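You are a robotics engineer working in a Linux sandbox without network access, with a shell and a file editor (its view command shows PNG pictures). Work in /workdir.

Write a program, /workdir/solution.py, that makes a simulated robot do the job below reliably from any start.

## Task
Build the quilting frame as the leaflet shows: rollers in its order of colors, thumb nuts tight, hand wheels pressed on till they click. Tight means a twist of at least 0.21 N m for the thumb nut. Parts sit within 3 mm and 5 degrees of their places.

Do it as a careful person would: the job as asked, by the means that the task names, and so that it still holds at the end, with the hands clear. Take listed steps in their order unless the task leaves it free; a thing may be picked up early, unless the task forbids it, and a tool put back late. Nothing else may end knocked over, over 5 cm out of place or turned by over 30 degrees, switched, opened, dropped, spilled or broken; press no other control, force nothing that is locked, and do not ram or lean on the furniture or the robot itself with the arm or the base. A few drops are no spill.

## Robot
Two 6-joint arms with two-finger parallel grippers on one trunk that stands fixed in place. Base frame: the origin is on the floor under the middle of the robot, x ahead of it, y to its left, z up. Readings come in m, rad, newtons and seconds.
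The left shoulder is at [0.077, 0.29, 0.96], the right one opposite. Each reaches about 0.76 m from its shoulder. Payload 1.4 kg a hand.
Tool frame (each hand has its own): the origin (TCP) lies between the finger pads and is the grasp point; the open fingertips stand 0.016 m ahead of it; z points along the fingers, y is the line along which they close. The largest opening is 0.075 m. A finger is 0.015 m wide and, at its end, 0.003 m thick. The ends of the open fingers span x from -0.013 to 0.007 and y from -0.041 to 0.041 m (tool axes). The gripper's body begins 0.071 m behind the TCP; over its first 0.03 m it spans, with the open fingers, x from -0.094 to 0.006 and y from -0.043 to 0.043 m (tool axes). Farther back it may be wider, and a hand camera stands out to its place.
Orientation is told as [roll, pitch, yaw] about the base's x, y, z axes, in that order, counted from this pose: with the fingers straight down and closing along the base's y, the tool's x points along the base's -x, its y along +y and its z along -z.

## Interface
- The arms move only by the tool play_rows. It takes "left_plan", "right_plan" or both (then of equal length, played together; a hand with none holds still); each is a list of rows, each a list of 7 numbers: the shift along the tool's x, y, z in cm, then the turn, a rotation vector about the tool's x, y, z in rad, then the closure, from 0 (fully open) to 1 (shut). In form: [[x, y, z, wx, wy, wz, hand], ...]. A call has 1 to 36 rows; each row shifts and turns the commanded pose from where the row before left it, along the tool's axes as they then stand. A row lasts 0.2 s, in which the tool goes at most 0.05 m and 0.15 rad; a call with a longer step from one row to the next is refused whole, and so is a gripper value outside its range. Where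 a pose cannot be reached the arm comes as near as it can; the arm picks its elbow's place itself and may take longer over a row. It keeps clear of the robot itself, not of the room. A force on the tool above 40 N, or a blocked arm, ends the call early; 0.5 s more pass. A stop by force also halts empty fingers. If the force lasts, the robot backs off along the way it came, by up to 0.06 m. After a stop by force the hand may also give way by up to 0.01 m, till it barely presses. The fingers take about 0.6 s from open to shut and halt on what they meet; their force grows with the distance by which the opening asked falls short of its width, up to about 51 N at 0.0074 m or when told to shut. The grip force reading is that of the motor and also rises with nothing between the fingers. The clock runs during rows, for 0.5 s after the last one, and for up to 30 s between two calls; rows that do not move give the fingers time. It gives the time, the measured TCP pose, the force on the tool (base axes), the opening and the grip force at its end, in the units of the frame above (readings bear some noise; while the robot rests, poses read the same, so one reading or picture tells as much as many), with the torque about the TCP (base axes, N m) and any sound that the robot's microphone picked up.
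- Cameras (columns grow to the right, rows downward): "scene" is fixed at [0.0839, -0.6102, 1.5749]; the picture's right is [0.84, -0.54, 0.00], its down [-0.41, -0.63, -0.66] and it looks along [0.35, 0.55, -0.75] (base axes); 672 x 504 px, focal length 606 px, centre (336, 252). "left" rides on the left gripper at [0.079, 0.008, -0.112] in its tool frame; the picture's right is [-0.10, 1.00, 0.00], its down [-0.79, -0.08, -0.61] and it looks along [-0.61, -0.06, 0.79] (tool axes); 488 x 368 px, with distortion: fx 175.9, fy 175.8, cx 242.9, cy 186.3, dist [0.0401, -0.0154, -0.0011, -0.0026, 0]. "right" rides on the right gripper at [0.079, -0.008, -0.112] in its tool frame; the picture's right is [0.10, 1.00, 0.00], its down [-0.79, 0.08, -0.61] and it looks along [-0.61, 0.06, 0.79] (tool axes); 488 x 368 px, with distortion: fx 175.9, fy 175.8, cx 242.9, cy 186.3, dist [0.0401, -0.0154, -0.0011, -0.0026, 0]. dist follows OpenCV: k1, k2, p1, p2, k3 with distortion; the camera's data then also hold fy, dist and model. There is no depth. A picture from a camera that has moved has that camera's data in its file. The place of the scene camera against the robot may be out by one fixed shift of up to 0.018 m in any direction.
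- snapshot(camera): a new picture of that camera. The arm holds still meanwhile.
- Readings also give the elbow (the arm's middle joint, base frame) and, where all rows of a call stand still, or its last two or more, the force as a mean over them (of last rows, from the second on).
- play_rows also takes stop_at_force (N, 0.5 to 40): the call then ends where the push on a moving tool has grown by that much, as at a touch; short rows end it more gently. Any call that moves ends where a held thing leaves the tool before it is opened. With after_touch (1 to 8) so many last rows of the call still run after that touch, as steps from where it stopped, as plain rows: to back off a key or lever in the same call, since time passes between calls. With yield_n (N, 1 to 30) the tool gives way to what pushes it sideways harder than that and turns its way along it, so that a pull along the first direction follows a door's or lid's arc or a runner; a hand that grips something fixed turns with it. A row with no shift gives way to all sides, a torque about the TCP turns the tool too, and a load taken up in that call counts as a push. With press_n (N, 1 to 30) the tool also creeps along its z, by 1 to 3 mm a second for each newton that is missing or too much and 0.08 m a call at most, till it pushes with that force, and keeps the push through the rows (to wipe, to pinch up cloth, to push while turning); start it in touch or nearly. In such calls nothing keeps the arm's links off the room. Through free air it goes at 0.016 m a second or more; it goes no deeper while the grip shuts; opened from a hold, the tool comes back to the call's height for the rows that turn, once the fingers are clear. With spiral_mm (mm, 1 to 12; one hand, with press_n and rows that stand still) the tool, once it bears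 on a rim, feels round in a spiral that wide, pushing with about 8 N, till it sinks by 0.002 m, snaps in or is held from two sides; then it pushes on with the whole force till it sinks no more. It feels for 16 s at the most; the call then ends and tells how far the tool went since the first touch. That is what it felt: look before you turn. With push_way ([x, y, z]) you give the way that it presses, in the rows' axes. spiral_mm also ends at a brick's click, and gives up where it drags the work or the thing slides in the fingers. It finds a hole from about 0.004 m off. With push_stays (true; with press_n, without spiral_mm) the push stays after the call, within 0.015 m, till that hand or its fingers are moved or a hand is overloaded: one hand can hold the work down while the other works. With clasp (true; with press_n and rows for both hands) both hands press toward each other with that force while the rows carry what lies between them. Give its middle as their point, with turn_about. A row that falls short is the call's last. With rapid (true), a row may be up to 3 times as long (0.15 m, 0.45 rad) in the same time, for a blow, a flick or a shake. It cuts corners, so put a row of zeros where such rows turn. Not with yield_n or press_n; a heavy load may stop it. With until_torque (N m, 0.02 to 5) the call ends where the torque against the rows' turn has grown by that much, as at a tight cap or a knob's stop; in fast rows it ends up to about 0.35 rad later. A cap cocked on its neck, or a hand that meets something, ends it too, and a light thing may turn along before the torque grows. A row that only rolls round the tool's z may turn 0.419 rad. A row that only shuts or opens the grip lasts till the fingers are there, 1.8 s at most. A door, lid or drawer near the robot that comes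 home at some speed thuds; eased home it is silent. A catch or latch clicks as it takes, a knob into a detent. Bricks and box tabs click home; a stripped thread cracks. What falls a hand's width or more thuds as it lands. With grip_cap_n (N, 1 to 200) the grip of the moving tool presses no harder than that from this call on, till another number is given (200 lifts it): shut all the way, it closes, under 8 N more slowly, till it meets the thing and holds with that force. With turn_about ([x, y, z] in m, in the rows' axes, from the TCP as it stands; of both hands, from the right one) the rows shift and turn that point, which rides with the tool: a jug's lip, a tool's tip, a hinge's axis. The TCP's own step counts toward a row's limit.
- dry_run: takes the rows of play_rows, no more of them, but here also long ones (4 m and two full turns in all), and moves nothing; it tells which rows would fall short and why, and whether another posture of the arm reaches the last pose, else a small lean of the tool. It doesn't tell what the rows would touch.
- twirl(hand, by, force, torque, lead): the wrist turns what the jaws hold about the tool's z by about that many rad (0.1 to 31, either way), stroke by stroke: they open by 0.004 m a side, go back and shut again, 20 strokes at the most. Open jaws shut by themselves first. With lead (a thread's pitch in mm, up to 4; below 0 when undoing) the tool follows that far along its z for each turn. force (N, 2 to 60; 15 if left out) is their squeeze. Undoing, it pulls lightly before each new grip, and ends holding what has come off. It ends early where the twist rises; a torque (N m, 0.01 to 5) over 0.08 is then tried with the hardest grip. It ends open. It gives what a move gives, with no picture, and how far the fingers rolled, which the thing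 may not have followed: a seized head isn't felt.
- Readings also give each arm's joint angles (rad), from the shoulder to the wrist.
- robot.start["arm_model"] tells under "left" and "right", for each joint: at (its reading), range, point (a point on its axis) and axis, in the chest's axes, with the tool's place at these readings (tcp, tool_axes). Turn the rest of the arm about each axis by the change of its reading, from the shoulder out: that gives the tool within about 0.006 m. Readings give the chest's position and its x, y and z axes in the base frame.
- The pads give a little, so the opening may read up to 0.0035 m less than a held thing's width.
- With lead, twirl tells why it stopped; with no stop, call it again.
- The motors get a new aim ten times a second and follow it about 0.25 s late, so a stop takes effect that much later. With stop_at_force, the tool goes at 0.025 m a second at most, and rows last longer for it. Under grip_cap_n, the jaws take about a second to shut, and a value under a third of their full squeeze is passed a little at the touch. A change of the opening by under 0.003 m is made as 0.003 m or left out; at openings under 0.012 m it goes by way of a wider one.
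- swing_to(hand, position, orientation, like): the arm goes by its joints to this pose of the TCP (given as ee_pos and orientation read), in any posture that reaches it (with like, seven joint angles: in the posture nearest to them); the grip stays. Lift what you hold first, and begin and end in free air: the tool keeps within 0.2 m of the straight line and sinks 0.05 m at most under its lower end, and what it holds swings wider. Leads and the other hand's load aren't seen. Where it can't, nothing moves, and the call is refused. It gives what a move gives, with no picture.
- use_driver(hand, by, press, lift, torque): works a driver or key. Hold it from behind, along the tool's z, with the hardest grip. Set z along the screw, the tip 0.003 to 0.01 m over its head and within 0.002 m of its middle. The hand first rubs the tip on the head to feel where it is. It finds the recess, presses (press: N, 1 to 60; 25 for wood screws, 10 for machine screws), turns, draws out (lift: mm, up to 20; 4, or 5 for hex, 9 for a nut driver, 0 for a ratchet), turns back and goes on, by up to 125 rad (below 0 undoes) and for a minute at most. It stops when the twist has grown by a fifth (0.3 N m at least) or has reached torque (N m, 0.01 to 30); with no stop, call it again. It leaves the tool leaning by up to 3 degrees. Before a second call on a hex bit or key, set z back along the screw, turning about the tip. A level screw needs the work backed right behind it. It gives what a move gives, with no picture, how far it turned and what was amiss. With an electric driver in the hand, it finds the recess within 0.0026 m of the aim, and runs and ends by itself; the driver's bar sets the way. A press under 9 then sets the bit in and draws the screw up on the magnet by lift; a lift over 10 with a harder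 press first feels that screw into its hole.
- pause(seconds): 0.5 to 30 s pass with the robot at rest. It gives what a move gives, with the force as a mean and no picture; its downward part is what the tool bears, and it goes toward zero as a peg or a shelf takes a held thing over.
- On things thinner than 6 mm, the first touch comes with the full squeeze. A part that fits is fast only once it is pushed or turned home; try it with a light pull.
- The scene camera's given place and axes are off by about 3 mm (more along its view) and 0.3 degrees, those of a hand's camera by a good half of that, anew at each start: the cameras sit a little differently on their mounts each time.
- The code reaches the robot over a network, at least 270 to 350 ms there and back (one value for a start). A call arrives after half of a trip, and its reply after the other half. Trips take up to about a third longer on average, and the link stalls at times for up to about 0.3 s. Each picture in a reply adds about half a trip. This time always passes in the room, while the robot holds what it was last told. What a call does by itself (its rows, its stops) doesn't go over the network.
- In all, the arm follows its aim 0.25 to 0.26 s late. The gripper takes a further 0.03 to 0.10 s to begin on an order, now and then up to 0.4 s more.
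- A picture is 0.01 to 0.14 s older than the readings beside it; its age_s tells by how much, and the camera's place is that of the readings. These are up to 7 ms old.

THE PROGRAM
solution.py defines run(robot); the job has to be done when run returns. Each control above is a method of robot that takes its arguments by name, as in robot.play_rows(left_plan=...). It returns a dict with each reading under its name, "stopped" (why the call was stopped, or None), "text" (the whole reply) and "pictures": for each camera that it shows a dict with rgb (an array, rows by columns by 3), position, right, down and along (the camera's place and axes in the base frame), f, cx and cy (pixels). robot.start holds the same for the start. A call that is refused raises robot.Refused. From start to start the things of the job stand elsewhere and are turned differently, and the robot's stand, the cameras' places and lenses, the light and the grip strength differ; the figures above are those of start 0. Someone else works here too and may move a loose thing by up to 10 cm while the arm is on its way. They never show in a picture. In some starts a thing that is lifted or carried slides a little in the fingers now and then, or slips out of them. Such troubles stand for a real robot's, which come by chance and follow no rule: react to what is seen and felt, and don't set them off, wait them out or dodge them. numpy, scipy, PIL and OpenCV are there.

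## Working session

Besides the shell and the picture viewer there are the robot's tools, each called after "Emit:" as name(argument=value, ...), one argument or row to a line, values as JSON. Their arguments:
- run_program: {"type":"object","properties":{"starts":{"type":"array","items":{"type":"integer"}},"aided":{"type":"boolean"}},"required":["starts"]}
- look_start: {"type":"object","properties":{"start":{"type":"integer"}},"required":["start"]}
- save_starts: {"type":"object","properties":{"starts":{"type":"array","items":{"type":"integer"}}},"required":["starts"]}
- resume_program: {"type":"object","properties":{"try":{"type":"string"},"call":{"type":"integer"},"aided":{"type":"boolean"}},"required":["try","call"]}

Start 0 reads:
t: 0.0
left_ee_pos: [0.3066, 0.1331, 1.0]
left_orientation: [-0.011, -0.003, -0.011]
left_ft_force: [-0.2, 0.0, -0.3]
left_wrist_torque: [-0.01, 0.01, -0.03]
left_opening: 0.075
left_gripper_force: 0.0
left_joint angles: [0.518, 0.239, 0.0, 1.477, 1.419, 1.564, 0.508]
left_elbow: [0.1318, 0.2591, 1.2172]
right_ee_pos: [0.2585, -0.0884, 1.0003]
right_orientation: [0.01, -0.002, 0.009]
right_ft_force: [-1.4, -1.1, -0.1]
right_wrist_torque: [-0.01, -0.04, 0.02]
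right_opening: 0.075
right_gripper_force: 0.1
right_joint angles: [0.716, 0.185, 0.0, 1.541, 1.407, 1.564, 0.707]
right_elbow: [0.112, -0.255, 1.2189]
chest position: [-0.0001, -0.0002, 0.9599]
chest axes: [[1.0, 0.0, 0.0], [0.0, 1.0, 0.0], [0.0, 0.0, 1.0]]
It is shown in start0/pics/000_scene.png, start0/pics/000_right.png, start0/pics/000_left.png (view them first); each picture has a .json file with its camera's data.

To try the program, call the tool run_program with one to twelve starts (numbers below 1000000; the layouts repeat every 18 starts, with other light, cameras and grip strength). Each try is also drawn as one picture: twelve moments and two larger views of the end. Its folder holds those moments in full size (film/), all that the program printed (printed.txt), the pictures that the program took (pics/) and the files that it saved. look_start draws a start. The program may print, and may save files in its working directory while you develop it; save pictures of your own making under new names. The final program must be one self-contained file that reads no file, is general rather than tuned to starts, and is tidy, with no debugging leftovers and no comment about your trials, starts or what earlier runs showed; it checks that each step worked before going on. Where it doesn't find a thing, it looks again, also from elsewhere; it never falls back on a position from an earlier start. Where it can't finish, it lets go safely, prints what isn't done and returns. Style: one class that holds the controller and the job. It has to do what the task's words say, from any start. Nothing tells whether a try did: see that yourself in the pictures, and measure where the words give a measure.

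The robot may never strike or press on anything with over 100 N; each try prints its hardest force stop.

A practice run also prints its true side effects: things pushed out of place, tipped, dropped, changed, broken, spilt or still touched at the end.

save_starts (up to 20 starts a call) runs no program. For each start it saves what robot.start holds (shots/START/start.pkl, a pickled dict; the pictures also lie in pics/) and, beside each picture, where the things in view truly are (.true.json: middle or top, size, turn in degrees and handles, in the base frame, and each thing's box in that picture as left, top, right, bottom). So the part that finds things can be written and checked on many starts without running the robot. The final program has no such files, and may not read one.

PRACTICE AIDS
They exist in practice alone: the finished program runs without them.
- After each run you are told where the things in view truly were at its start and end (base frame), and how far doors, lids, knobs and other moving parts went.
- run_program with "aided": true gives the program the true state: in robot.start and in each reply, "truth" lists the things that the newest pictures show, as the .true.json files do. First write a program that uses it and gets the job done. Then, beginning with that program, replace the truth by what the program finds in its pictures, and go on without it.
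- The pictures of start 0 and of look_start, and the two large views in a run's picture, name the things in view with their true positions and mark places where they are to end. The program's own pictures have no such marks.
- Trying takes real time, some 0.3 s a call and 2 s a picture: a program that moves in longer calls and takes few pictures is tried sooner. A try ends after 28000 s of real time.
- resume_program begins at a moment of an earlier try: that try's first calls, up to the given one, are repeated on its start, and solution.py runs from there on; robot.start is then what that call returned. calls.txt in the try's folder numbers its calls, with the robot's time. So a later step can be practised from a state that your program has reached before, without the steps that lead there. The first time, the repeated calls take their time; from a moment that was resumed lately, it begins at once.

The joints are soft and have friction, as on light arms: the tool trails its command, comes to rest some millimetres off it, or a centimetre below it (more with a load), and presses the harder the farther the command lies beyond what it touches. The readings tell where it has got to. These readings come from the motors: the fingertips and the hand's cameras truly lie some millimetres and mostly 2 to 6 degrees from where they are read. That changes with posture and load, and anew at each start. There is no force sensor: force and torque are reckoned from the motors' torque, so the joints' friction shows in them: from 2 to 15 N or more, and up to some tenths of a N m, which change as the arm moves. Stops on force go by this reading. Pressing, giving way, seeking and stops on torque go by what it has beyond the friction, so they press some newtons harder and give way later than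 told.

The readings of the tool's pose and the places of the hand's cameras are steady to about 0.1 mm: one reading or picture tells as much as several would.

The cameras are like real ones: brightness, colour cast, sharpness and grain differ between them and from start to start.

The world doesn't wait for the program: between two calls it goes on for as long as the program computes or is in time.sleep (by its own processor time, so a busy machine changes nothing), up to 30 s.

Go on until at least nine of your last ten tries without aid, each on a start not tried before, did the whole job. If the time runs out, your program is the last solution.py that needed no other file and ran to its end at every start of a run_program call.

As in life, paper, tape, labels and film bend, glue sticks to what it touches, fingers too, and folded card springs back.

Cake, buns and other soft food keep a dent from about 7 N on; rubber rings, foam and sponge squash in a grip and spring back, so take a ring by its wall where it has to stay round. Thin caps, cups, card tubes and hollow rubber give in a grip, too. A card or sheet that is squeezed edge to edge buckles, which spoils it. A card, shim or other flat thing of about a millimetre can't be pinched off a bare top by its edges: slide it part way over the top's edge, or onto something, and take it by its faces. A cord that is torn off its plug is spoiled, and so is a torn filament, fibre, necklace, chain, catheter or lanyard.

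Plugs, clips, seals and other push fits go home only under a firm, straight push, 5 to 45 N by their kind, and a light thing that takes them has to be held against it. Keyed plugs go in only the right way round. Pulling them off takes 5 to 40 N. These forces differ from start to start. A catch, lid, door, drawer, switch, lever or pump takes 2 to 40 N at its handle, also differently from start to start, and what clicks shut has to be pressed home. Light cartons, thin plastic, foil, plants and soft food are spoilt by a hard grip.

```bash
cd /workdir; ls -laR . | head -50; for f in start0/pics/*.json; do echo $f; cat $f; echo; done; nproc; free -g; python3 -V; pip list 2>/dev/null
```

```text
.:
total 16
drwxr-xr-x  4 agent agent 4096 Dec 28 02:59 .
drwxr-xr-x 22 root  root  4096 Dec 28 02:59 ..
drwxr-xr-x  2 agent agent 4096 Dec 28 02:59 pics
drwxr-xr-x  3 agent agent 4096 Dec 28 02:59 start0

./pics:
total 8
drwxr-xr-x 2 agent agent 4096 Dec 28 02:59 .
drwxr-xr-x 4 agent agent 4096 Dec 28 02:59 ..

./start0:
total 12
drwxr-xr-x 3 agent agent 4096 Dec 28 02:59 .
drwxr-xr-x 4 agent agent 4096 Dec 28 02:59 ..
drwxr-xr-x 2 agent agent 4096 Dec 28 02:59 pics

./start0/pics:
total 1064
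drwxr-xr-x 2 agent agent   4096 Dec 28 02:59 .
drwxr-xr-x 3 agent agent   4096 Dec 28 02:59 ..
-rw-r--r-- 1 agent agent    279 Jan  1  1970 000_left.json
-rw-r--r-- 1 agent agent 288589 Jan  1  1970 000_left.png
-rw-r--r-- 1 agent agent    278 Jan  1  1970 000_right.json
-rw-r--r-- 1 agent agent 248506 Jan  1  1970 000_right.png
-rw-r--r-- 1 agent agent    199 Jan  1  1970 000_scene.json
-rw-r--r-- 1 agent agent 526041 Jan  1  1970 000_scene.png
start0/pics/000_left.json
{"position": [0.2281, 0.1434, 1.1123], "right": [0.1064, 0.9943, -0.0086], "down": [0.784, -0.0786, 0.6158], "along": [0.6116, -0.0722, -0.7878], "f": 175.9, "cx": 242.9, "cy": 186.3, "fy": 175.8, "dist": [0.0401, -0.0154, -0.0011, -0.0026, 0], "model": "radial", "age_s": 0.042}
start0/pics/000_right.json
{"position": [0.1793, -0.0986, 1.1132], "right": [-0.1076, 0.9942, 0.0107], "down": [0.7846, 0.0782, 0.615], "along": [0.6105, 0.0746, -0.7885], "f": 175.9, "cx": 242.9, "cy": 186.3, "fy": 175.8, "dist": [0.0401, -0.0154, -0.0011, -0.0026, 0], "model": "radial", "age_s": 0.039}
start0/pics/000_scene.json
{"position": [0.0839, -0.6102, 1.5749], "right": [0.8422, -0.5392, 0.0], "down": [-0.4062, -0.6345, -0.6576], "along": [0.3546, 0.5538, -0.7534], "f": 606.0, "cx": 336.0, "cy": 252.0, "age_s": 0.031}
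2
               total        used        free      shared  buff/cache   available
Mem:               3           0           3           0           0           3
Swap:              0           0           0
Python 3.13.15
```

View /workdir/start0/pics/000_scene.png

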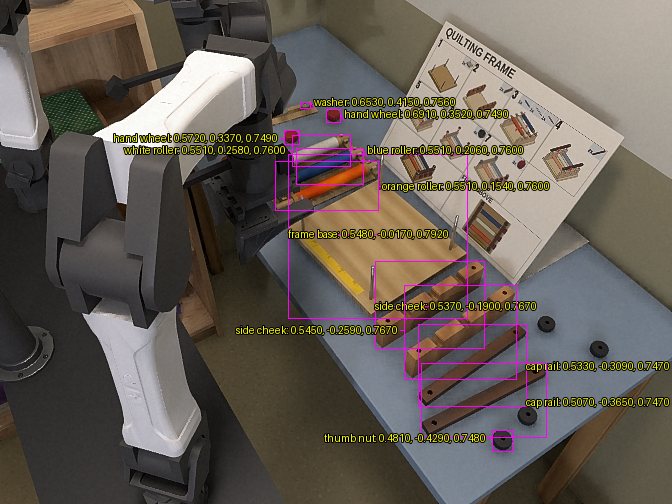

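View /workdir/start0/pics/000_right.png

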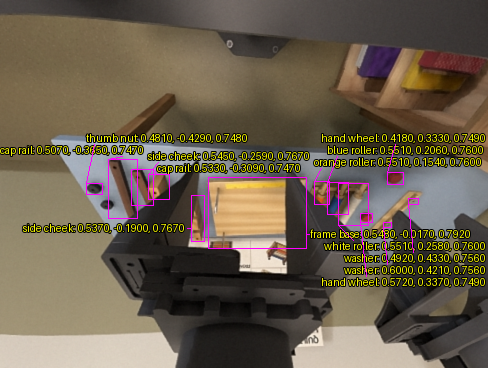

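View /workdir/start0/pics/000_left.png

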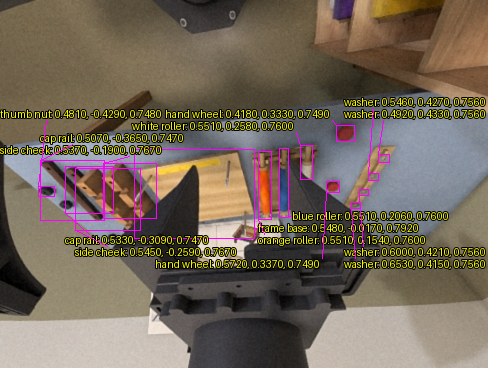

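Emit:
save_starts(
  starts=[0,1,2,3,4,5,6,7,8,9,10,11,12,13,14,15,16,17],
)

```text
shots/0: start.pkl, pics/000_scene.true.json, pics/000_right.true.json, pics/000_left.true.json
shots/1: start.pkl, pics/000_scene.true.json, pics/000_right.true.json, pics/000_left.true.json
shots/2: start.pkl, pics/000_scene.true.json, pics/000_right.true.json, pics/000_left.true.json
shots/3: start.pkl, pics/000_scene.true.json, pics/000_right.true.json, pics/000_left.true.json
shots/4: start.pkl, pics/000_scene.true.json, pics/000_right.true.json, pics/000_left.true.json
shots/5: start.pkl, pics/000_scene.true.json, pics/000_right.true.json, pics/000_left.true.json
shots/6: start.pkl, pics/000_scene.true.json, pics/000_right.true.json, pics/000_left.true.json
shots/7: start.pkl, pics/000_scene.true.json, pics/000_right.true.json, pics/000_left.true.json
shots/8: start.pkl, pics/000_scene.true.json, pics/000_right.true.json, pics/000_left.true.json
shots/9: start.pkl, pics/000_scene.true.json, pics/000_right.true.json, pics/000_left.true.json
shots/10: start.pkl, pics/000_scene.true.json, pics/000_right.true.json, pics/000_left.true.json
shots/11: start.pkl, pics/000_scene.true.json, pics/000_right.true.json, pics/000_left.true.json
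shots/12: start.pkl, pics/000_scene.true.json, pics/000_right.true.json, pics/000_left.true.json
shots/13: start.pkl, pics/000_scene.true.json, pics/000_right.true.json, pics/000_left.true.json
shots/14: start.pkl, pics/000_scene.true.json, pics/000_right.true.json, pics/000_left.true.json
shots/15: start.pkl, pics/000_scene.true.json, pics/000_right.true.json, pics/000_left.true.json
shots/16: start.pkl, pics/000_scene.true.json, pics/000_right.true.json, pics/000_left.true.json
shots/17: start.pkl, pics/000_scene.true.json, pics/000_right.true.json, pics/000_left.true.json
```

```bash
cd /workdir; python3 -c "
import numpy, scipy, cv2, PIL
print(numpy.__version__, scipy.__version__, cv2.__version__, PIL.__version__)"; python3 -c "import matplotlib" ; python3 -c "import torch"; python3 -c "import sklearn"; which gcc g++ cc; ls -R shots | head -40
```

```text
2.3.5 1.16.1 4.12.0 12.3.0
shots:
0
1
10
11
12
13
14
15
16
17
2
3
4
5
6
7
8
9

shots/0:
pics
start.pkl

shots/0/pics:
000_left.json
000_left.png
000_left.true.json
000_right.json
000_right.png
000_right.true.json
000_scene.json
000_scene.png
000_scene.true.json

shots/1:
pics
start.pkl

shots/1/pics:Traceback (most recent call last):
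  File "<string>", line 1, in <module>
    import matplotlib
ModuleNotFoundError: No module named 'matplotlib'
Traceback (most recent call last):
  File "<string>", line 1, in <module>
    import torch
ModuleNotFoundError: No module named 'torch'
Traceback (most recent call last):
  File "<string>", line 1, in <module>
    import sklearn
ModuleNotFoundError: No module named 'sklearn'
which: no gcc in (/usr/local/sbin:/usr/local/bin:/usr/sbin:/usr/bin:/sbin:/bin)
which: no g++ in (/usr/local/sbin:/usr/local/bin:/usr/sbin:/usr/bin:/sbin:/bin)
which: no cc in (/usr/local/sbin:/usr/local/bin:/usr/sbin:/usr/bin:/sbin:/bin)
```

```bash
cd /workdir; python3 -c "
import json
for c in ['scene','left','right']:
    d=json.load(open(f'shots/0/pics/000_{c}.true.json'))
    print(c, type(d))
    for t in (d if isinstance(d,list) else d.items()): print(t)
"
python3 -c "
import pickle
d=pickle.load(open('shots/0/start.pkl','rb'))
for k,v in d.items():
    if k=='pictures':
        for c,p in v.items(): print(c,{a:(b if a!='rgb' else b.shape) for a,b in p.items()})
    else: print(k,':',v)
"
```

```text
scene <class 'dict'>
('time_s', 0.0)
('things', [{'name': 'frame base', 'centre': [0.548, -0.017, 0.792], 'size': [0.25, 0.225, 0.105], 'yaw': -86.0, 'tilt': 0, 'foot_top_z': [0.74, 0.845], 'box': [288, 154, 467, 318]}, {'name': 'side cheek', 'centre': [0.537, -0.19, 0.767], 'size': [0.02, 0.216, 0.055], 'yaw': -87.0, 'tilt': 0, 'foot_top_z': [0.74, 0.795], 'box': [375, 261, 484, 348]}, {'name': 'cap rail', 'centre': [0.533, -0.309, 0.747], 'size': [0.02, 0.216, 0.014], 'yaw': -87.0, 'tilt': 0, 'foot_top_z': [0.74, 0.754], 'box': [418, 324, 526, 406]}, {'name': 'side cheek', 'centre': [0.545, -0.259, 0.767], 'size': [0.02, 0.216, 0.055], 'yaw': -86.0, 'tilt': 0, 'foot_top_z': [0.74, 0.795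], 'box': [404, 285, 516, 379]}, {'name': 'cap rail', 'centre': [0.507, -0.365, 0.747], 'size': [0.02, 0.216, 0.014], 'yaw': -95.0, 'tilt': 0, 'foot_top_z': [0.74, 0.754], 'box': [421, 363, 546, 437]}, {'name': 'orange roller', 'centre': [0.551, 0.154, 0.76], 'size': [0.025, 0.025, 0.238], 'yaw': -89.0, 'tilt': 90, 'foot_top_z': [0.745, 0.775], 'box': [275, 161, 378, 210]}, {'name': 'white roller', 'centre': [0.551, 0.258, 0.76], 'size': [0.025, 0.025, 0.238], 'yaw': -89.0, 'tilt': 90, 'foot_top_z': [0.745, 0.775], 'box': [292, 135, 350, 166]}, {'name': 'blue roller', 'centre': [0.551, 0.206, 0.76], 'size': [0.025, 0.025, 0.238], 'yaw': -89.0, 'tilt': 90, 'foot_top_z': [0.745, 0.775], 'box': [296, 148, 363, 184]}, {'name': 'washer', 'centre': [0.492, 0.433, 0.756], 'size': [0.022, 0.022, 0.002], 'yaw': -6.0, 'tilt': 0, 'foot_top_z': [0.755, 0.757]}, {'name': 'washer', 'centre': [0.546, 0.427, 0.756], 'size': [0.022, 0.022, 0.002], 'yaw': -6.0, 'tilt': 0, 'foot_top_z': [0.755, 0.757]}, {'name': 'washer', 'centre': [0.6, 0.421, 0.756], 'size': [0.022, 0.022, 0.002], 'yaw': -6.0, 'tilt': 0, 'foot_top_z': [0.755, 0.757]}, {'name': 'washer', 'centre': [0.653, 0.415, 0.756], 'size': [0.022, 0.022, 0.002], 'yaw': -6.0, 'tilt': 0, 'foot_top_z': [0.755, 0.757], 'box': [300, 102, 310, 108]}, {'name': 'hand wheel', 'centre': [0.418, 0.333, 0.749], 'size': [0.032, 0.032, 0.018], 'yaw': 0.0, 'tilt': 0, 'foot_top_z': [0.74, 0.758]}, {'name': 'hand wheel', 'centre': [0.572, 0.337, 0.749], 'size': [0.032, 0.032, 0.018], 'yaw': 7.0, 'tilt': 0, 'foot_top_z': [0.74, 0.758], 'box': [284, 130, 299, 144]}, {'name': 'hand wheel', 'centre': [0.691, 0.352, 0.749], 'size': [0.032, 0.032, 0.018], 'yaw': 23.0, 'tilt': 0, 'foot_top_z': [0.74, 0.758], 'box': [326, 109, 340, 122]}, {'name': 'thumb nut',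 'centre': [0.481, -0.429, 0.748], 'size': [0.028, 0.028, 0.017], 'yaw': -30.0, 'tilt': 0, 'foot_top_z': [0.74, 0.757], 'box': [492, 430, 513, 451]}])
left <class 'dict'>
('time_s', 0.0)
('things', [{'name': 'frame base', 'centre': [0.548, -0.017, 0.792], 'size': [0.25, 0.225, 0.105], 'yaw': -86.0, 'tilt': 0, 'foot_top_z': [0.74, 0.845], 'box': [134, 149, 254, 238]}, {'name': 'side cheek', 'centre': [0.537, -0.19, 0.767], 'size': [0.02, 0.216, 0.055], 'yaw': -87.0, 'tilt': 0, 'foot_top_z': [0.74, 0.795], 'box': [103, 163, 156, 218]}, {'name': 'cap rail', 'centre': [0.533, -0.309, 0.747], 'size': [0.02, 0.216, 0.014], 'yaw': -87.0, 'tilt': 0, 'foot_top_z': [0.74, 0.754], 'box': [65, 166, 113, 213]}, {'name': 'side cheek', 'centre': [0.545, -0.259, 0.767], 'size': [0.02, 0.216, 0.055], 'yaw': -86.0, 'tilt': 0, 'foot_top_z': [0.74, 0.795], 'box': [75, 168, 140, 230]}, {'name': 'cap rail', 'centre': [0.507, -0.365, 0.747], 'size': [0.02, 0.216, 0.014], 'yaw': -95.0, 'tilt': 0, 'foot_top_z': [0.74, 0.754], 'box': [40, 160, 104, 220]}, {'name': 'orange roller', 'centre': [0.551, 0.154, 0.76], 'size': [0.025, 0.025, 0.238], 'yaw': -89.0, 'tilt': 90, 'foot_top_z': [0.745, 0.775], 'box': [258, 151, 271, 219]}, {'name': 'white roller', 'centre': [0.551, 0.258, 0.76], 'size': [0.025, 0.025, 0.238], 'yaw': -89.0, 'tilt': 90, 'foot_top_z': [0.745, 0.775], 'box': [300, 145, 312, 179]}, {'name': 'blue roller', 'centre': [0.551, 0.206, 0.76], 'size': [0.025, 0.025, 0.238], 'yaw': -89.0, 'tilt': 90, 'foot_top_z': [0.745, 0.775], 'box': [279, 148, 288, 217]}, {'name': 'washer', 'centre': [0.492, 0.433, 0.756], 'size': [0.022, 0.022, 0.002], 'yaw': -6.0, 'tilt': 0, 'foot_top_z': [0.755, 0.757], 'box': [378, 154, 389, 162]}, {'name': 'washer', 'centre': [0.546, 0.427, 0.756], 'size': [0.022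, 0.022, 0.002], 'yaw': -6.0, 'tilt': 0, 'foot_top_z': [0.755, 0.757], 'box': [368, 173, 378, 180]}, {'name': 'washer', 'centre': [0.6, 0.421, 0.756], 'size': [0.022, 0.022, 0.002], 'yaw': -6.0, 'tilt': 0, 'foot_top_z': [0.755, 0.757], 'box': [359, 189, 368, 195]}, {'name': 'washer', 'centre': [0.653, 0.415, 0.756], 'size': [0.022, 0.022, 0.002], 'yaw': -6.0, 'tilt': 0, 'foot_top_z': [0.755, 0.757], 'box': [351, 202, 360, 208]}, {'name': 'hand wheel', 'centre': [0.418, 0.333, 0.749], 'size': [0.032, 0.032, 0.018], 'yaw': 0.0, 'tilt': 0, 'foot_top_z': [0.74, 0.758], 'box': [336, 125, 354, 141]}, {'name': 'hand wheel', 'centre': [0.572, 0.337, 0.749], 'size': [0.032, 0.032, 0.018], 'yaw': 7.0, 'tilt': 0, 'foot_top_z': [0.74, 0.758], 'box': [326, 181, 339, 192]}, {'name': 'hand wheel', 'centre': [0.691, 0.352, 0.749], 'size': [0.032, 0.032, 0.018], 'yaw': 23.0, 'tilt': 0, 'foot_top_z': [0.74, 0.758]}, {'name': 'thumb nut', 'centre': [0.481, -0.429, 0.748], 'size': [0.028, 0.028, 0.017], 'yaw': -30.0, 'tilt': 0, 'foot_top_z': [0.74, 0.757], 'box': [38, 186, 54, 196]}])
right <class 'dict'>
('time_s', 0.0)
('things', [{'name': 'frame base', 'centre': [0.548, -0.017, 0.792], 'size': [0.25, 0.225, 0.105], 'yaw': -86.0, 'tilt': 0, 'foot_top_z': [0.74, 0.845], 'box': [208, 177, 306, 248]}, {'name': 'side cheek', 'centre': [0.537, -0.19, 0.767], 'size': [0.02, 0.216, 0.055], 'yaw': -87.0, 'tilt': 0, 'foot_top_z': [0.74, 0.795], 'box': [191, 195, 204, 241]}, {'name': 'cap rail', 'centre': [0.533, -0.309, 0.747], 'size': [0.02, 0.216, 0.014], 'yaw': -87.0, 'tilt': 0, 'foot_top_z': [0.74, 0.754], 'box': [131, 169, 153, 205]}, {'name': 'side cheek', 'centre': [0.545, -0.259, 0.767], 'size': [0.02, 0.216, 0.055], 'yaw': -86.0, 'tilt': 0, 'foot_top_z': [0.74, 0.795], 'box': [148, 174, 169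, 199]}, {'name': 'cap rail', 'centre': [0.507, -0.365, 0.747], 'size': [0.02, 0.216, 0.014], 'yaw': -95.0, 'tilt': 0, 'foot_top_z': [0.74, 0.754], 'box': [108, 159, 137, 218]}, {'name': 'orange roller', 'centre': [0.551, 0.154, 0.76], 'size': [0.025, 0.025, 0.238], 'yaw': -89.0, 'tilt': 90, 'foot_top_z': [0.745, 0.775], 'box': [314, 181, 329, 204]}, {'name': 'white roller', 'centre': [0.551, 0.258, 0.76], 'size': [0.025, 0.025, 0.238], 'yaw': -89.0, 'tilt': 90, 'foot_top_z': [0.745, 0.775], 'box': [338, 183, 368, 225]}, {'name': 'blue roller', 'centre': [0.551, 0.206, 0.76], 'size': [0.025, 0.025, 0.238], 'yaw': -89.0, 'tilt': 90, 'foot_top_z': [0.745, 0.775], 'box': [327, 182, 348, 214]}, {'name': 'washer', 'centre': [0.492, 0.433, 0.756], 'size': [0.022, 0.022, 0.002], 'yaw': -6.0, 'tilt': 0, 'foot_top_z': [0.755, 0.757], 'box': [408, 198, 418, 204]}, {'name': 'washer', 'centre': [0.546, 0.427, 0.756], 'size': [0.022, 0.022, 0.002], 'yaw': -6.0, 'tilt': 0, 'foot_top_z': [0.755, 0.757]}, {'name': 'washer', 'centre': [0.6, 0.421, 0.756], 'size': [0.022, 0.022, 0.002], 'yaw': -6.0, 'tilt': 0, 'foot_top_z': [0.755, 0.757], 'box': [383, 222, 391, 227]}, {'name': 'washer', 'centre': [0.653, 0.415, 0.756], 'size': [0.022, 0.022, 0.002], 'yaw': -6.0, 'tilt': 0, 'foot_top_z': [0.755, 0.757]}, {'name': 'hand wheel', 'centre': [0.418, 0.333, 0.749], 'size': [0.032, 0.032, 0.018], 'yaw': 0.0, 'tilt': 0, 'foot_top_z': [0.74, 0.758], 'box': [387, 172, 403, 184]}, {'name': 'hand wheel', 'centre': [0.572, 0.337, 0.749], 'size': [0.032, 0.032, 0.018], 'yaw': 7.0, 'tilt': 0, 'foot_top_z': [0.74, 0.758], 'box': [360, 213, 372, 222]}, {'name': 'hand wheel', 'centre': [0.691, 0.352, 0.749], 'size': [0.032, 0.032, 0.018], 'yaw': 23.0, 'tilt': 0, 'foot_top_z': [0.74, 0.758]}, {'name': 'thumb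 nut', 'centre': [0.481, -0.429, 0.748], 'size': [0.028, 0.028, 0.017], 'yaw': -30.0, 'tilt': 0, 'foot_top_z': [0.74, 0.757], 'box': [86, 183, 102, 194]}])
stopped : None
text : t: 0.0
left_ee_pos: [0.3066, 0.1331, 1.0]
left_orientation: [-0.011, -0.003, -0.011]
left_ft_force: [-0.2, 0.0, -0.3]
left_wrist_torque: [-0.01, 0.01, -0.03]
left_opening: 0.075
left_gripper_force: 0.0
left_joint angles: [0.518, 0.239, 0.0, 1.477, 1.419, 1.564, 0.508]
left_elbow: [0.1318, 0.2591, 1.2172]
right_ee_pos: [0.2585, -0.0884, 1.0003]
right_orientation: [0.01, -0.002, 0.009]
right_ft_force: [-1.4, -1.1, -0.1]
right_wrist_torque: [-0.01, -0.04, 0.02]
right_opening: 0.075
right_gripper_force: 0.1
right_joint angles: [0.716, 0.185, 0.0, 1.541, 1.407, 1.564, 0.707]
right_elbow: [0.112, -0.255, 1.2189]
chest position: [-0.0001, -0.0002, 0.9599]
chest axes: [[1.0, 0.0, 0.0], [0.0, 1.0, 0.0], [0.0, 0.0, 1.0]]
t : 0.0
left_ee_pos : [0.3066, 0.1331, 1.0]
left_orientation : [-0.011, -0.003, -0.011]
left_ft_force : [-0.2, 0.0, -0.3]
left_wrist_torque : [-0.01, 0.01, -0.03]
left_opening : 0.075
left_gripper_force : 0.0
left_joint angles : [0.518, 0.239, 0.0, 1.477, 1.419, 1.564, 0.508]
left_elbow : [0.1318, 0.2591, 1.2172]
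right_ee_pos : [0.2585, -0.0884, 1.0003]
right_orientation : [0.01, -0.002, 0.009]
right_ft_force : [-1.4, -1.1, -0.1]
right_wrist_torque : [-0.01, -0.04, 0.02]
right_opening : 0.075
right_gripper_force : 0.1
right_joint angles : [0.716, 0.185, 0.0, 1.541, 1.407, 1.564, 0.707]
right_elbow : [0.112, -0.255, 1.2189]
chest position : [-0.0001, -0.0002, 0.9599]
chest axes : [[1.0, 0.0, 0.0], [0.0, 1.0, 0.0], [0.0, 0.0, 1.0]]
scene {'position': array([ 0.0839, -0.6102,  1.5749]), 'right': array([ 0.8422, -0.5392,  0.    ]), 'down': array([-0.4062, -0.6345, -0.6576]), 'along': array([ 0.3546,  0.5538, -0.7534]), 'f': 606.0, 'cx': 336.0, 'cy': 252.0, 'age_s': 0.031, 'rgb': (504, 672, 3)}
right {'position': array([ 0.1793, -0.0986,  1.1132]), 'right': array([-0.1076,  0.9942,  0.0107]), 'down': array([0.7846, 0.0782, 0.615 ]), 'along': array([ 0.6105,  0.0746, -0.7885]), 'f': 175.9, 'cx': 242.9, 'cy': 186.3, 'fy': 175.8, 'dist': array([ 0.0401, -0.0154, -0.0011, -0.0026,  0.    ]), 'model': 'radial', 'age_s': 0.039, 'rgb': (368, 488, 3)}
left {'position': array([0.2281, 0.1434, 1.1123]), 'right': array([ 0.1064,  0.9943, -0.0086]), 'down': array([ 0.784 , -0.0786,  0.6158]), 'along': array([ 0.6116, -0.0722, -0.7878]), 'f': 175.9, 'cx': 242.9, 'cy': 186.3, 'fy': 175.8, 'dist': array([ 0.0401, -0.0154, -0.0011, -0.0026,  0.    ]), 'model': 'radial', 'age_s': 0.042, 'rgb': (368, 488, 3)}
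arm_model : {'left': {'at': [0.51854, 0.23876, 0.0, 1.4769, 1.41825, 1.56399, 0.50859], 'range': [[-2.58309, 3.01942], [-1.53589, 2.05949], [0.0, 0.0], [0.03491, 3.05433], [-1.53589, 1.53589], [0.03491, 3.10669], [-2.05949, 2.05949]], 'point': [[0.06, 0.3, -0.0409], [0.0774, 0.2901, 0.0], [0.0774, 0.2901, 0.0], [0.1316, 0.2591, 0.2565], [0.3497, 0.1347, 0.2805], [0.3845, 0.1148, 0.2068], [0.3503, 0.1341, 0.1712]], 'axis': [[0.0, 0.0, -1.0], [0.4956, 0.8686, 0.0], [0.0, 0.0, 0.0], [0.4956, 0.8686, 0.0], [0.4956, 0.8686, 0.0], [0.8685, -0.4956, 0.0078], [-0.0034, 0.0098, 0.9999]], 'slides': [False, False, False, False, False, False, False], 'tcp': [0.3068, 0.1332, 0.0401], 'tool_axes': [[-0.9999, 0.01, -0.0035], [0.01, 0.9999, -0.0097], [0.0034, -0.0098, -0.9999]]}, 'right': {'at': [0.71471, 0.18518, 0.0, 1.54147, 1.40639, 1.56416, 0.70599], 'range': [[-2.58309, 3.01942], [-1.53589, 2.05949], [0.0, 0.0], [0.03491, 3.05433], [-1.53589, 1.53589], [0.03491, 3.10669], [-2.05949, 2.05949]], 'point': [[0.06, -0.3, -0.0409], [0.0751, -0.2869, 0.0], [0.0751, -0.2869, 0.0], [0.1118, -0.255, 0.2595], [0.3016, -0.0903, 0.2807], [0.332, -0.064, 0.2071], [0.3022, -0.0895, 0.1714]], 'axis': [[0.0, 0.0, 1.0], [-0.6554, 0.7552, 0.0], [0.0, 0.0, 0.0], [-0.6554, 0.7552, 0.0], [-0.6554, 0.7552, 0.0], [-0.7552, -0.6554, -0.0086], [0.0022, 0.0106, -0.9999]], 'slides': [False, False, False, False, False, False, False], 'tcp': [0.2585, -0.0885, 0.0404], 'tool_axes': [[-1.0, -0.0088, -0.0023], [-0.0088, 0.9999, 0.0106], [0.0022, 0.0106, -0.9999]]}}
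```

```bash
cd /workdir; mkdir -p v; python3 -c "
import cv2
im=cv2.imread('shots/0/pics/000_scene.png')
cv2.imwrite('v/a.png',cv2.resize(im[10:300,380:640],None,fx=4.5,fy=4.5,interpolation=cv2.INTER_CUBIC))
cv2.imwrite('v/b.png',cv2.resize(im[70:470,240:640],None,fx=3.2,fy=3.2,interpolation=cv2.INTER_CUBIC))
"
```

```text
(no output)
```

View /workdir/v/a.png

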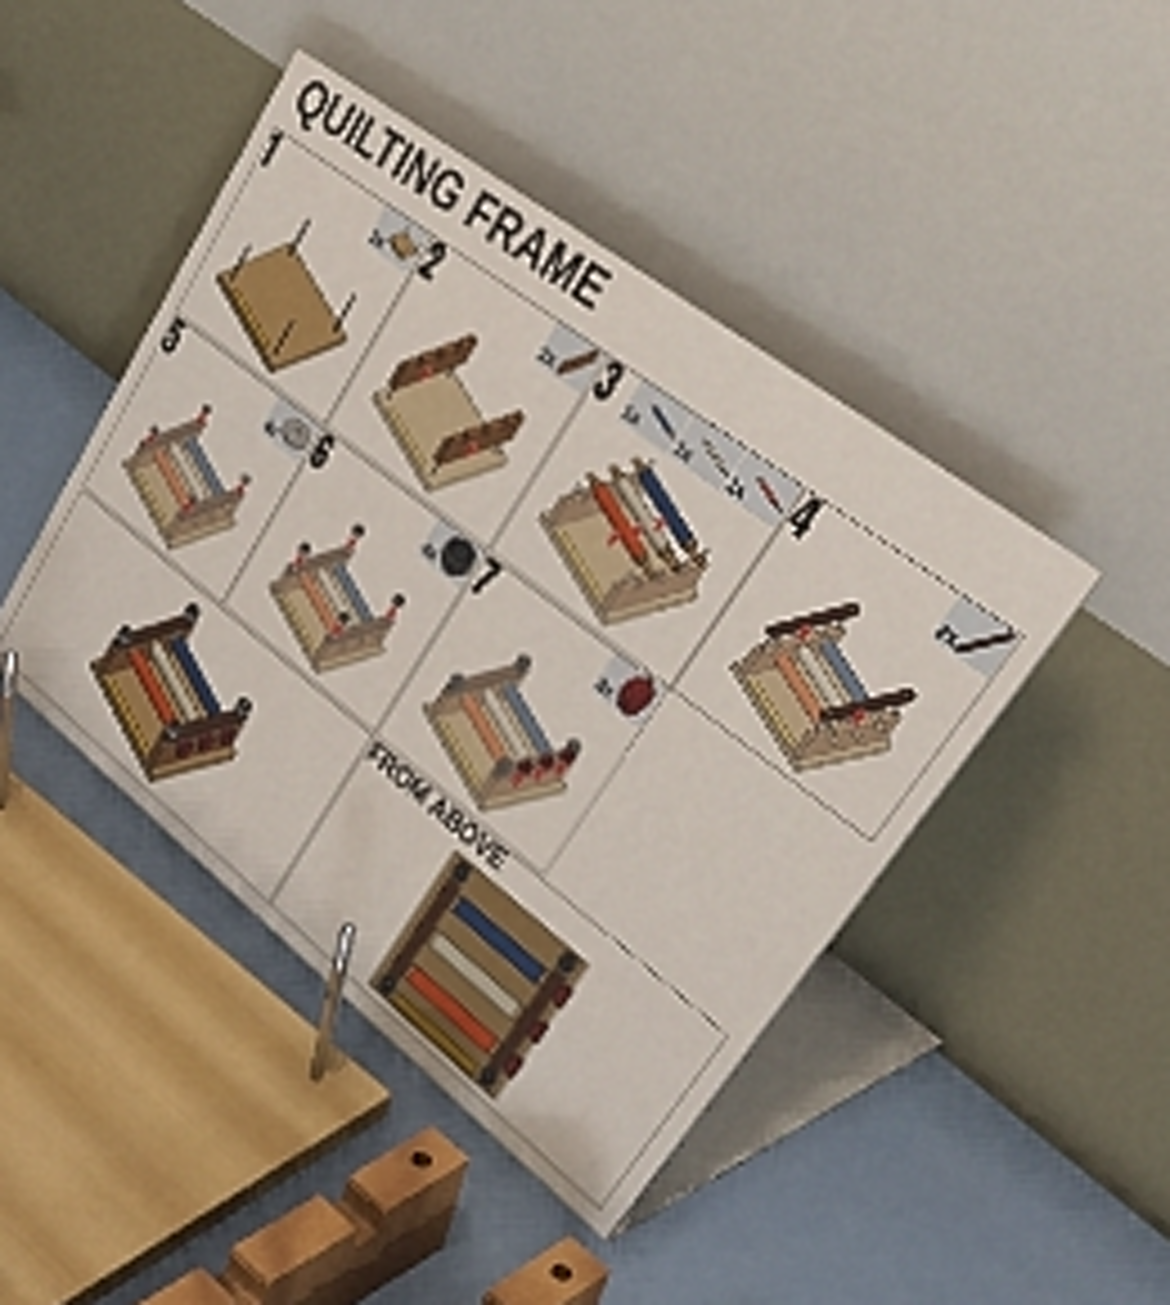

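View /workdir/v/b.png

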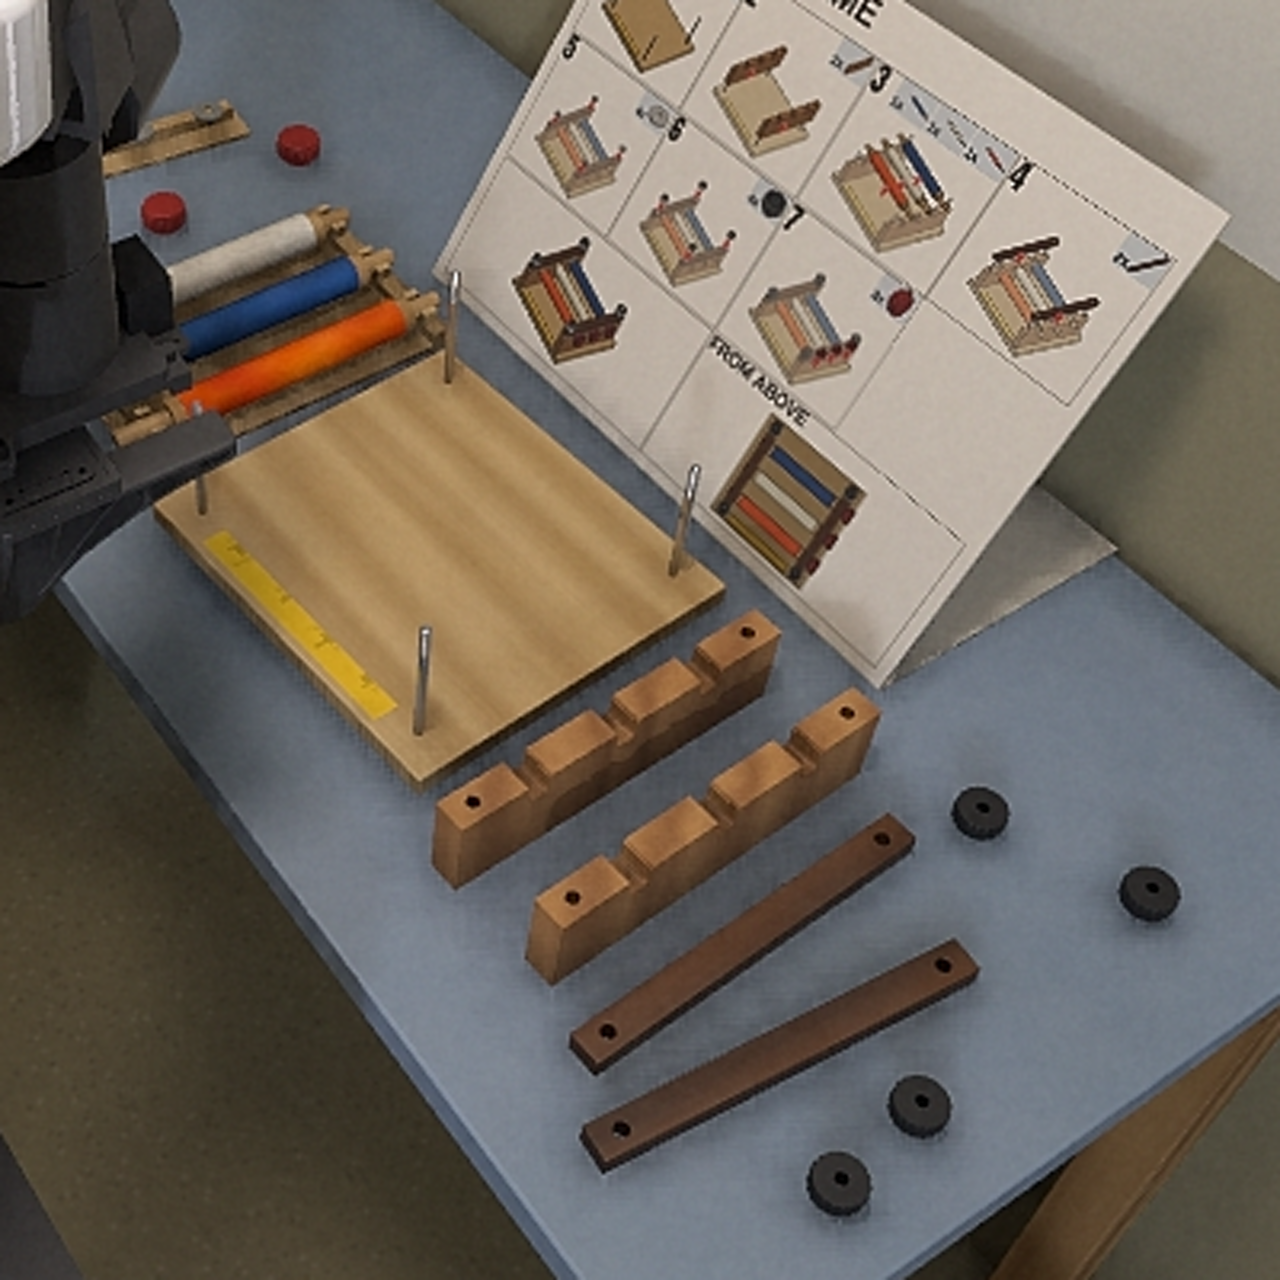

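```bash
cd /workdir; python3 -c "
import cv2, numpy as np
for k in range(3):
    ims=[cv2.imread(f'shots/{i}/pics/000_scene.png') for i in range(k*6,k*6+6)]
    for i,im in enumerate(ims): cv2.putText(im,str(k*6+i),(10,30),0,1,(0,255,255),2)
    cv2.imwrite(f'v/m{k}.png',np.vstack([np.hstack(ims[:3]),np.hstack(ims[3:])]))
"
python3 -c "
import json,pickle
for s in range(18):
    d=json.load(open(f'shots/{s}/pics/000_scene.true.json'))
    st=pickle.load(open(f'shots/{s}/start.pkl','rb'))
    print(s, 'chest',st['chest position'],'cam',st['pictures']['scene']['position'],st['pictures']['scene']['along'],st['pictures']['scene']['f'], st['pictures']['left']['f'])
    g={}
    for t in d['things']: g.setdefault(t['name'],[]).append((*t['centre'],t['yaw']))
    sz={t['name']:t['size'] for t in d['things']}
    print('   base',g['frame base'],sz['frame base'],'cheek',g['side cheek'],sz['side cheek'])
    print('   ',[(k,v,sz[k]) for k,v in g.items() if 'roller' in k])
"
```

```text
0 chest [-0.0001, -0.0002, 0.9599] cam [ 0.0839 -0.6102  1.5749] [ 0.3546  0.5538 -0.7534] 606.0 175.9
   base [(0.548, -0.017, 0.792, -86.0)] [0.25, 0.225, 0.105] cheek [(0.537, -0.19, 0.767, -87.0), (0.545, -0.259, 0.767, -86.0)] [0.02, 0.216, 0.055]
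    [('orange roller', [(0.551, 0.154, 0.76, -89.0)], [0.025, 0.025, 0.238]), ('white roller', [(0.551, 0.258, 0.76, -89.0)], [0.025, 0.025, 0.238]), ('blue roller', [(0.551, 0.206, 0.76, -89.0)], [0.025, 0.025, 0.238])]
1 chest [0.0001, 0.0002, 0.9599] cam [0.0824 0.5101 1.6851] [ 0.4122 -0.4425 -0.7964] 561.6 175.9
   base [(0.542, -0.01, 0.792, -93.0)] [0.25, 0.225, 0.105] cheek [(0.496, -0.189, 0.767, -89.0), (0.56, -0.253, 0.767, -86.0)] [0.02, 0.216, 0.055]
    [('orange roller', [(0.563, 0.167, 0.76, -90.0)], [0.025, 0.025, 0.238]), ('white roller', [(0.563, 0.271, 0.76, -90.0)], [0.025, 0.025, 0.238]), ('blue roller', [(0.563, 0.219, 0.76, -90.0)], [0.025, 0.025, 0.238])]
2 chest [-0.0002, 0.0, 0.9598] cam [0.0181 0.0953 2.1556] [ 0.309  -0.0548 -0.9495] 692.4 175.9
   base [(0.559, -0.009, 0.792, -92.0)] [0.25, 0.225, 0.105] cheek [(0.54, -0.191, 0.767, -85.0), (0.56, -0.246, 0.767, -90.0)] [0.02, 0.216, 0.055]
    [('orange roller', [(0.563, 0.167, 0.76, -90.0)], [0.025, 0.025, 0.238]), ('white roller', [(0.563, 0.271, 0.76, -90.0)], [0.025, 0.025, 0.238]), ('blue roller', [(0.563, 0.219, 0.76, -90.0)], [0.025, 0.025, 0.238])]
3 chest [0.0001, 0.0001, 0.96] cam [0.07   0.1108 2.2047] [ 0.26   -0.0602 -0.9637] 692.4 175.9
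   base [(0.549, 0.003, 0.792, -91.0)] [0.25, 0.225, 0.105] cheek [(0.494, -0.178, 0.767, -97.0), (0.513, -0.233, 0.767, -94.0)] [0.02, 0.216, 0.055]
    [('orange roller', [(0.587, 0.177, 0.76, -92.0)], [0.025, 0.025, 0.238]), ('white roller', [(0.591, 0.281, 0.76, -92.0)], [0.025, 0.025, 0.238]), ('blue roller', [(0.589, 0.229, 0.76, -92.0)], [0.025, 0.025, 0.238])]
4 chest [-0.0001, 0.0, 0.9599] cam [0.1731 0.0083 1.8922] [ 0.2768  0.0504 -0.9596] 569.6 175.9
   base [(0.537, -0.014, 0.792, -97.0)] [0.25, 0.225, 0.105] cheek [(0.56, -0.19, 0.767, -90.0), (0.519, -0.236, 0.767, -90.0)] [0.02, 0.216, 0.055]
    [('orange roller', [(0.563, 0.167, 0.76, -90.0)], [0.025, 0.025, 0.238]), ('white roller', [(0.563, 0.271, 0.76, -90.0)], [0.025, 0.025, 0.238]), ('blue roller', [(0.563, 0.219, 0.76, -90.0)], [0.025, 0.025, 0.238])]
5 chest [0.0001, -0.0001, 0.9599] cam [ 0.1914 -0.1284  1.845 ] [ 0.2832  0.1063 -0.9531] 639.0 175.9
   base [(0.555, -0.01, 0.792, -89.0)] [0.25, 0.225, 0.105] cheek [(0.505, -0.174, 0.767, -91.0), (0.557, -0.227, 0.767, -97.0)] [0.02, 0.216, 0.055]
    [('orange roller', [(0.523, 0.174, 0.76, -87.0)], [0.025, 0.025, 0.238]), ('white roller', [(0.518, 0.278, 0.76, -87.0)], [0.025, 0.025, 0.238]), ('blue roller', [(0.52, 0.226, 0.76, -87.0)], [0.025, 0.025, 0.238])]
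6 chest [0.0, 0.0, 0.9601] cam [-0.0761  0.5912  1.9392] [ 0.412  -0.4063 -0.8156] 692.4 175.9
   base [(0.539, -0.027, 0.792, -95.0)] [0.25, 0.225, 0.105] cheek [(0.51, -0.189, 0.767, -89.0), (0.509, -0.252, 0.767, -82.0)] [0.02, 0.216, 0.055]
    [('orange roller', [(0.573, 0.173, 0.76, -92.0)], [0.025, 0.025, 0.238]), ('white roller', [(0.577, 0.277, 0.76, -92.0)], [0.025, 0.025, 0.238]), ('blue roller', [(0.575, 0.225, 0.76, -92.0)], [0.025, 0.025, 0.238])]
7 chest [-0.0001, 0.0, 0.96] cam [ 0.2138 -0.0981  1.8903] [ 0.2     0.1103 -0.9736] 632.1 175.9
   base [(0.556, -0.021, 0.792, -89.0)] [0.25, 0.225, 0.105] cheek [(0.504, -0.186, 0.767, -94.0), (0.497, -0.243, 0.767, -83.0)] [0.02, 0.216, 0.055]
    [('orange roller', [(0.55, 0.153, 0.76, -94.0)], [0.025, 0.025, 0.238]), ('white roller', [(0.557, 0.256, 0.76, -94.0)], [0.025, 0.025, 0.238]), ('blue roller', [(0.553, 0.205, 0.76, -94.0)], [0.025, 0.025, 0.238])]
8 chest [0.0001, -0.0001, 0.9599] cam [ 0.0322 -0.0129  2.1999] [ 0.338   0.0347 -0.9405] 692.4 175.9
   base [(0.543, -0.009, 0.792, -93.0)] [0.25, 0.225, 0.105] cheek [(0.525, -0.183, 0.767, -94.0), (0.541, -0.242, 0.767, -96.0)] [0.02, 0.216, 0.055]
    [('orange roller', [(0.537, 0.171, 0.76, -95.0)], [0.025, 0.025, 0.238]), ('white roller', [(0.547, 0.275, 0.76, -95.0)], [0.025, 0.025, 0.238]), ('blue roller', [(0.542, 0.223, 0.76, -95.0)], [0.025, 0.025, 0.238])]
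9 chest [-0.0, -0.0001, 0.96] cam [ 0.19   -0.7156  1.5194] [ 0.3759  0.5944 -0.7109] 585.7 175.9
   base [(0.543, -0.015, 0.792, -91.0)] [0.25, 0.225, 0.105] cheek [(0.553, -0.203, 0.767, -93.0), (0.485, -0.251, 0.767, -91.0)] [0.02, 0.216, 0.055]
    [('orange roller', [(0.593, 0.179, 0.76, -90.0)], [0.025, 0.025, 0.238]), ('white roller', [(0.593, 0.283, 0.76, -90.0)], [0.025, 0.025, 0.238]), ('blue roller', [(0.593, 0.231, 0.76, -90.0)], [0.025, 0.025, 0.238])]
10 chest [-0.0002, 0.0001, 0.96] cam [-0.1193 -0.9391  1.6482] [ 0.4196  0.6686 -0.6139] 692.4 175.9
   base [(0.54, -0.018, 0.792, -93.0)] [0.25, 0.225, 0.105] cheek [(0.529, -0.201, 0.767, -94.0), (0.555, -0.257, 0.767, -85.0)] [0.02, 0.216, 0.055]
    [('orange roller', [(0.549, 0.166, 0.76, -86.0)], [0.025, 0.025, 0.238]), ('white roller', [(0.541, 0.27, 0.76, -86.0)], [0.025, 0.025, 0.238]), ('blue roller', [(0.545, 0.218, 0.76, -86.0)], [0.025, 0.025, 0.238])]
11 chest [-0.0001, -0.0, 0.9599] cam [0.2877 0.3876 1.6456] [ 0.0428 -0.6549 -0.7545] 646.0 175.9
   base [(0.379, -0.393, 0.792, -138.0)] [0.25, 0.225, 0.105] cheek [(0.269, -0.525, 0.767, -136.0), (0.197, -0.536, 0.767, -143.0)] [0.02, 0.216, 0.055]
    [('orange roller', [(0.504, -0.259, 0.76, -137.0)], [0.025, 0.025, 0.238]), ('white roller', [(0.58, -0.187, 0.76, -137.0)], [0.025, 0.025, 0.238]), ('blue roller', [(0.542, -0.223, 0.76, -137.0)], [0.025, 0.025, 0.238])]
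12 chest [-0.0, -0.0, 0.9601] cam [-0.0137  0.0147  2.1848] [ 0.3838  0.0151 -0.9233] 692.4 175.9
   base [(0.56, 0.002, 0.792, -89.0)] [0.25, 0.225, 0.105] cheek [(0.501, -0.181, 0.767, -82.0), (0.533, -0.244, 0.767, -94.0)] [0.02, 0.216, 0.055]
    [('orange roller', [(0.55, 0.175, 0.76, -93.0)], [0.025, 0.025, 0.238]), ('white roller', [(0.555, 0.279, 0.76, -93.0)], [0.025, 0.025, 0.238]), ('blue roller', [(0.552, 0.227, 0.76, -93.0)], [0.025, 0.025, 0.238])]
13 chest [0.0001, 0.0, 0.9601] cam [0.2222 0.002  1.8672] [ 0.2034  0.0523 -0.9777] 534.7 175.9
   base [(0.534, -0.014, 0.792, -95.0)] [0.25, 0.225, 0.105] cheek [(0.545, -0.179, 0.767, -89.0), (0.504, -0.24, 0.767, -87.0)] [0.02, 0.216, 0.055]
    [('orange roller', [(0.558, 0.177, 0.76, -93.0)], [0.025, 0.025, 0.238]), ('white roller', [(0.564, 0.28, 0.76, -93.0)], [0.025, 0.025, 0.238]), ('blue roller', [(0.561, 0.229, 0.76, -93.0)], [0.025, 0.025, 0.238])]
14 chest [0.0, -0.0, 0.9598] cam [ 0.2129 -0.0816  1.8524] [ 0.2204  0.1377 -0.9656] 553.0 175.9
   base [(0.56, -0.015, 0.792, -90.0)] [0.25, 0.225, 0.105] cheek [(0.539, -0.2, 0.767, -85.0), (0.56, -0.246, 0.767, -90.0)] [0.02, 0.216, 0.055]
    [('orange roller', [(0.552, 0.169, 0.76, -86.0)], [0.025, 0.025, 0.238]), ('white roller', [(0.545, 0.273, 0.76, -86.0)], [0.025, 0.025, 0.238]), ('blue roller', [(0.548, 0.221, 0.76, -86.0)], [0.025, 0.025, 0.238])]
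15 chest [-0.0001, -0.0, 0.96] cam [ 0.0089 -0.0344  2.1923] [ 0.3439  0.0546 -0.9374] 692.4 175.9
   base [(0.559, -0.008, 0.792, -88.0)] [0.25, 0.225, 0.105] cheek [(0.546, -0.185, 0.767, -97.0), (0.527, -0.262, 0.767, -89.0)] [0.02, 0.216, 0.055]
    [('orange roller', [(0.563, 0.167, 0.76, -90.0)], [0.025, 0.025, 0.238]), ('white roller', [(0.563, 0.271, 0.76, -90.0)], [0.025, 0.025, 0.238]), ('blue roller', [(0.563, 0.219, 0.76, -90.0)], [0.025, 0.025, 0.238])]
16 chest [-0.0, -0.0, 0.9599] cam [-0.014   0.1541  2.1882] [ 0.3246 -0.0681 -0.9434] 692.4 175.9
   base [(0.556, -0.01, 0.792, -91.0)] [0.25, 0.225, 0.105] cheek [(0.543, -0.182, 0.767, -88.0), (0.566, -0.244, 0.767, -81.0)] [0.02, 0.216, 0.055]
    [('orange roller', [(0.572, 0.174, 0.76, -92.0)], [0.025, 0.025, 0.238]), ('white roller', [(0.576, 0.278, 0.76, -92.0)], [0.025, 0.025, 0.238]), ('blue roller', [(0.574, 0.226, 0.76, -92.0)], [0.025, 0.025, 0.238])]
17 chest [0.0, -0.0002, 0.9601] cam [-0.0332 -0.6947  1.9642] [ 0.34    0.4584 -0.8211] 692.4 175.9
   base [(0.551, -0.014, 0.792, -94.0)] [0.25, 0.225, 0.105] cheek [(0.529, -0.198, 0.767, -95.0), (0.56, -0.252, 0.767, -89.0)] [0.02, 0.216, 0.055]
    [('orange roller', [(0.575, 0.17, 0.76, -88.0)], [0.025, 0.025, 0.238]), ('white roller', [(0.572, 0.274, 0.76, -88.0)], [0.025, 0.025, 0.238]), ('blue roller', [(0.573, 0.222, 0.76, -88.0)], [0.025, 0.025, 0.238])]
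```

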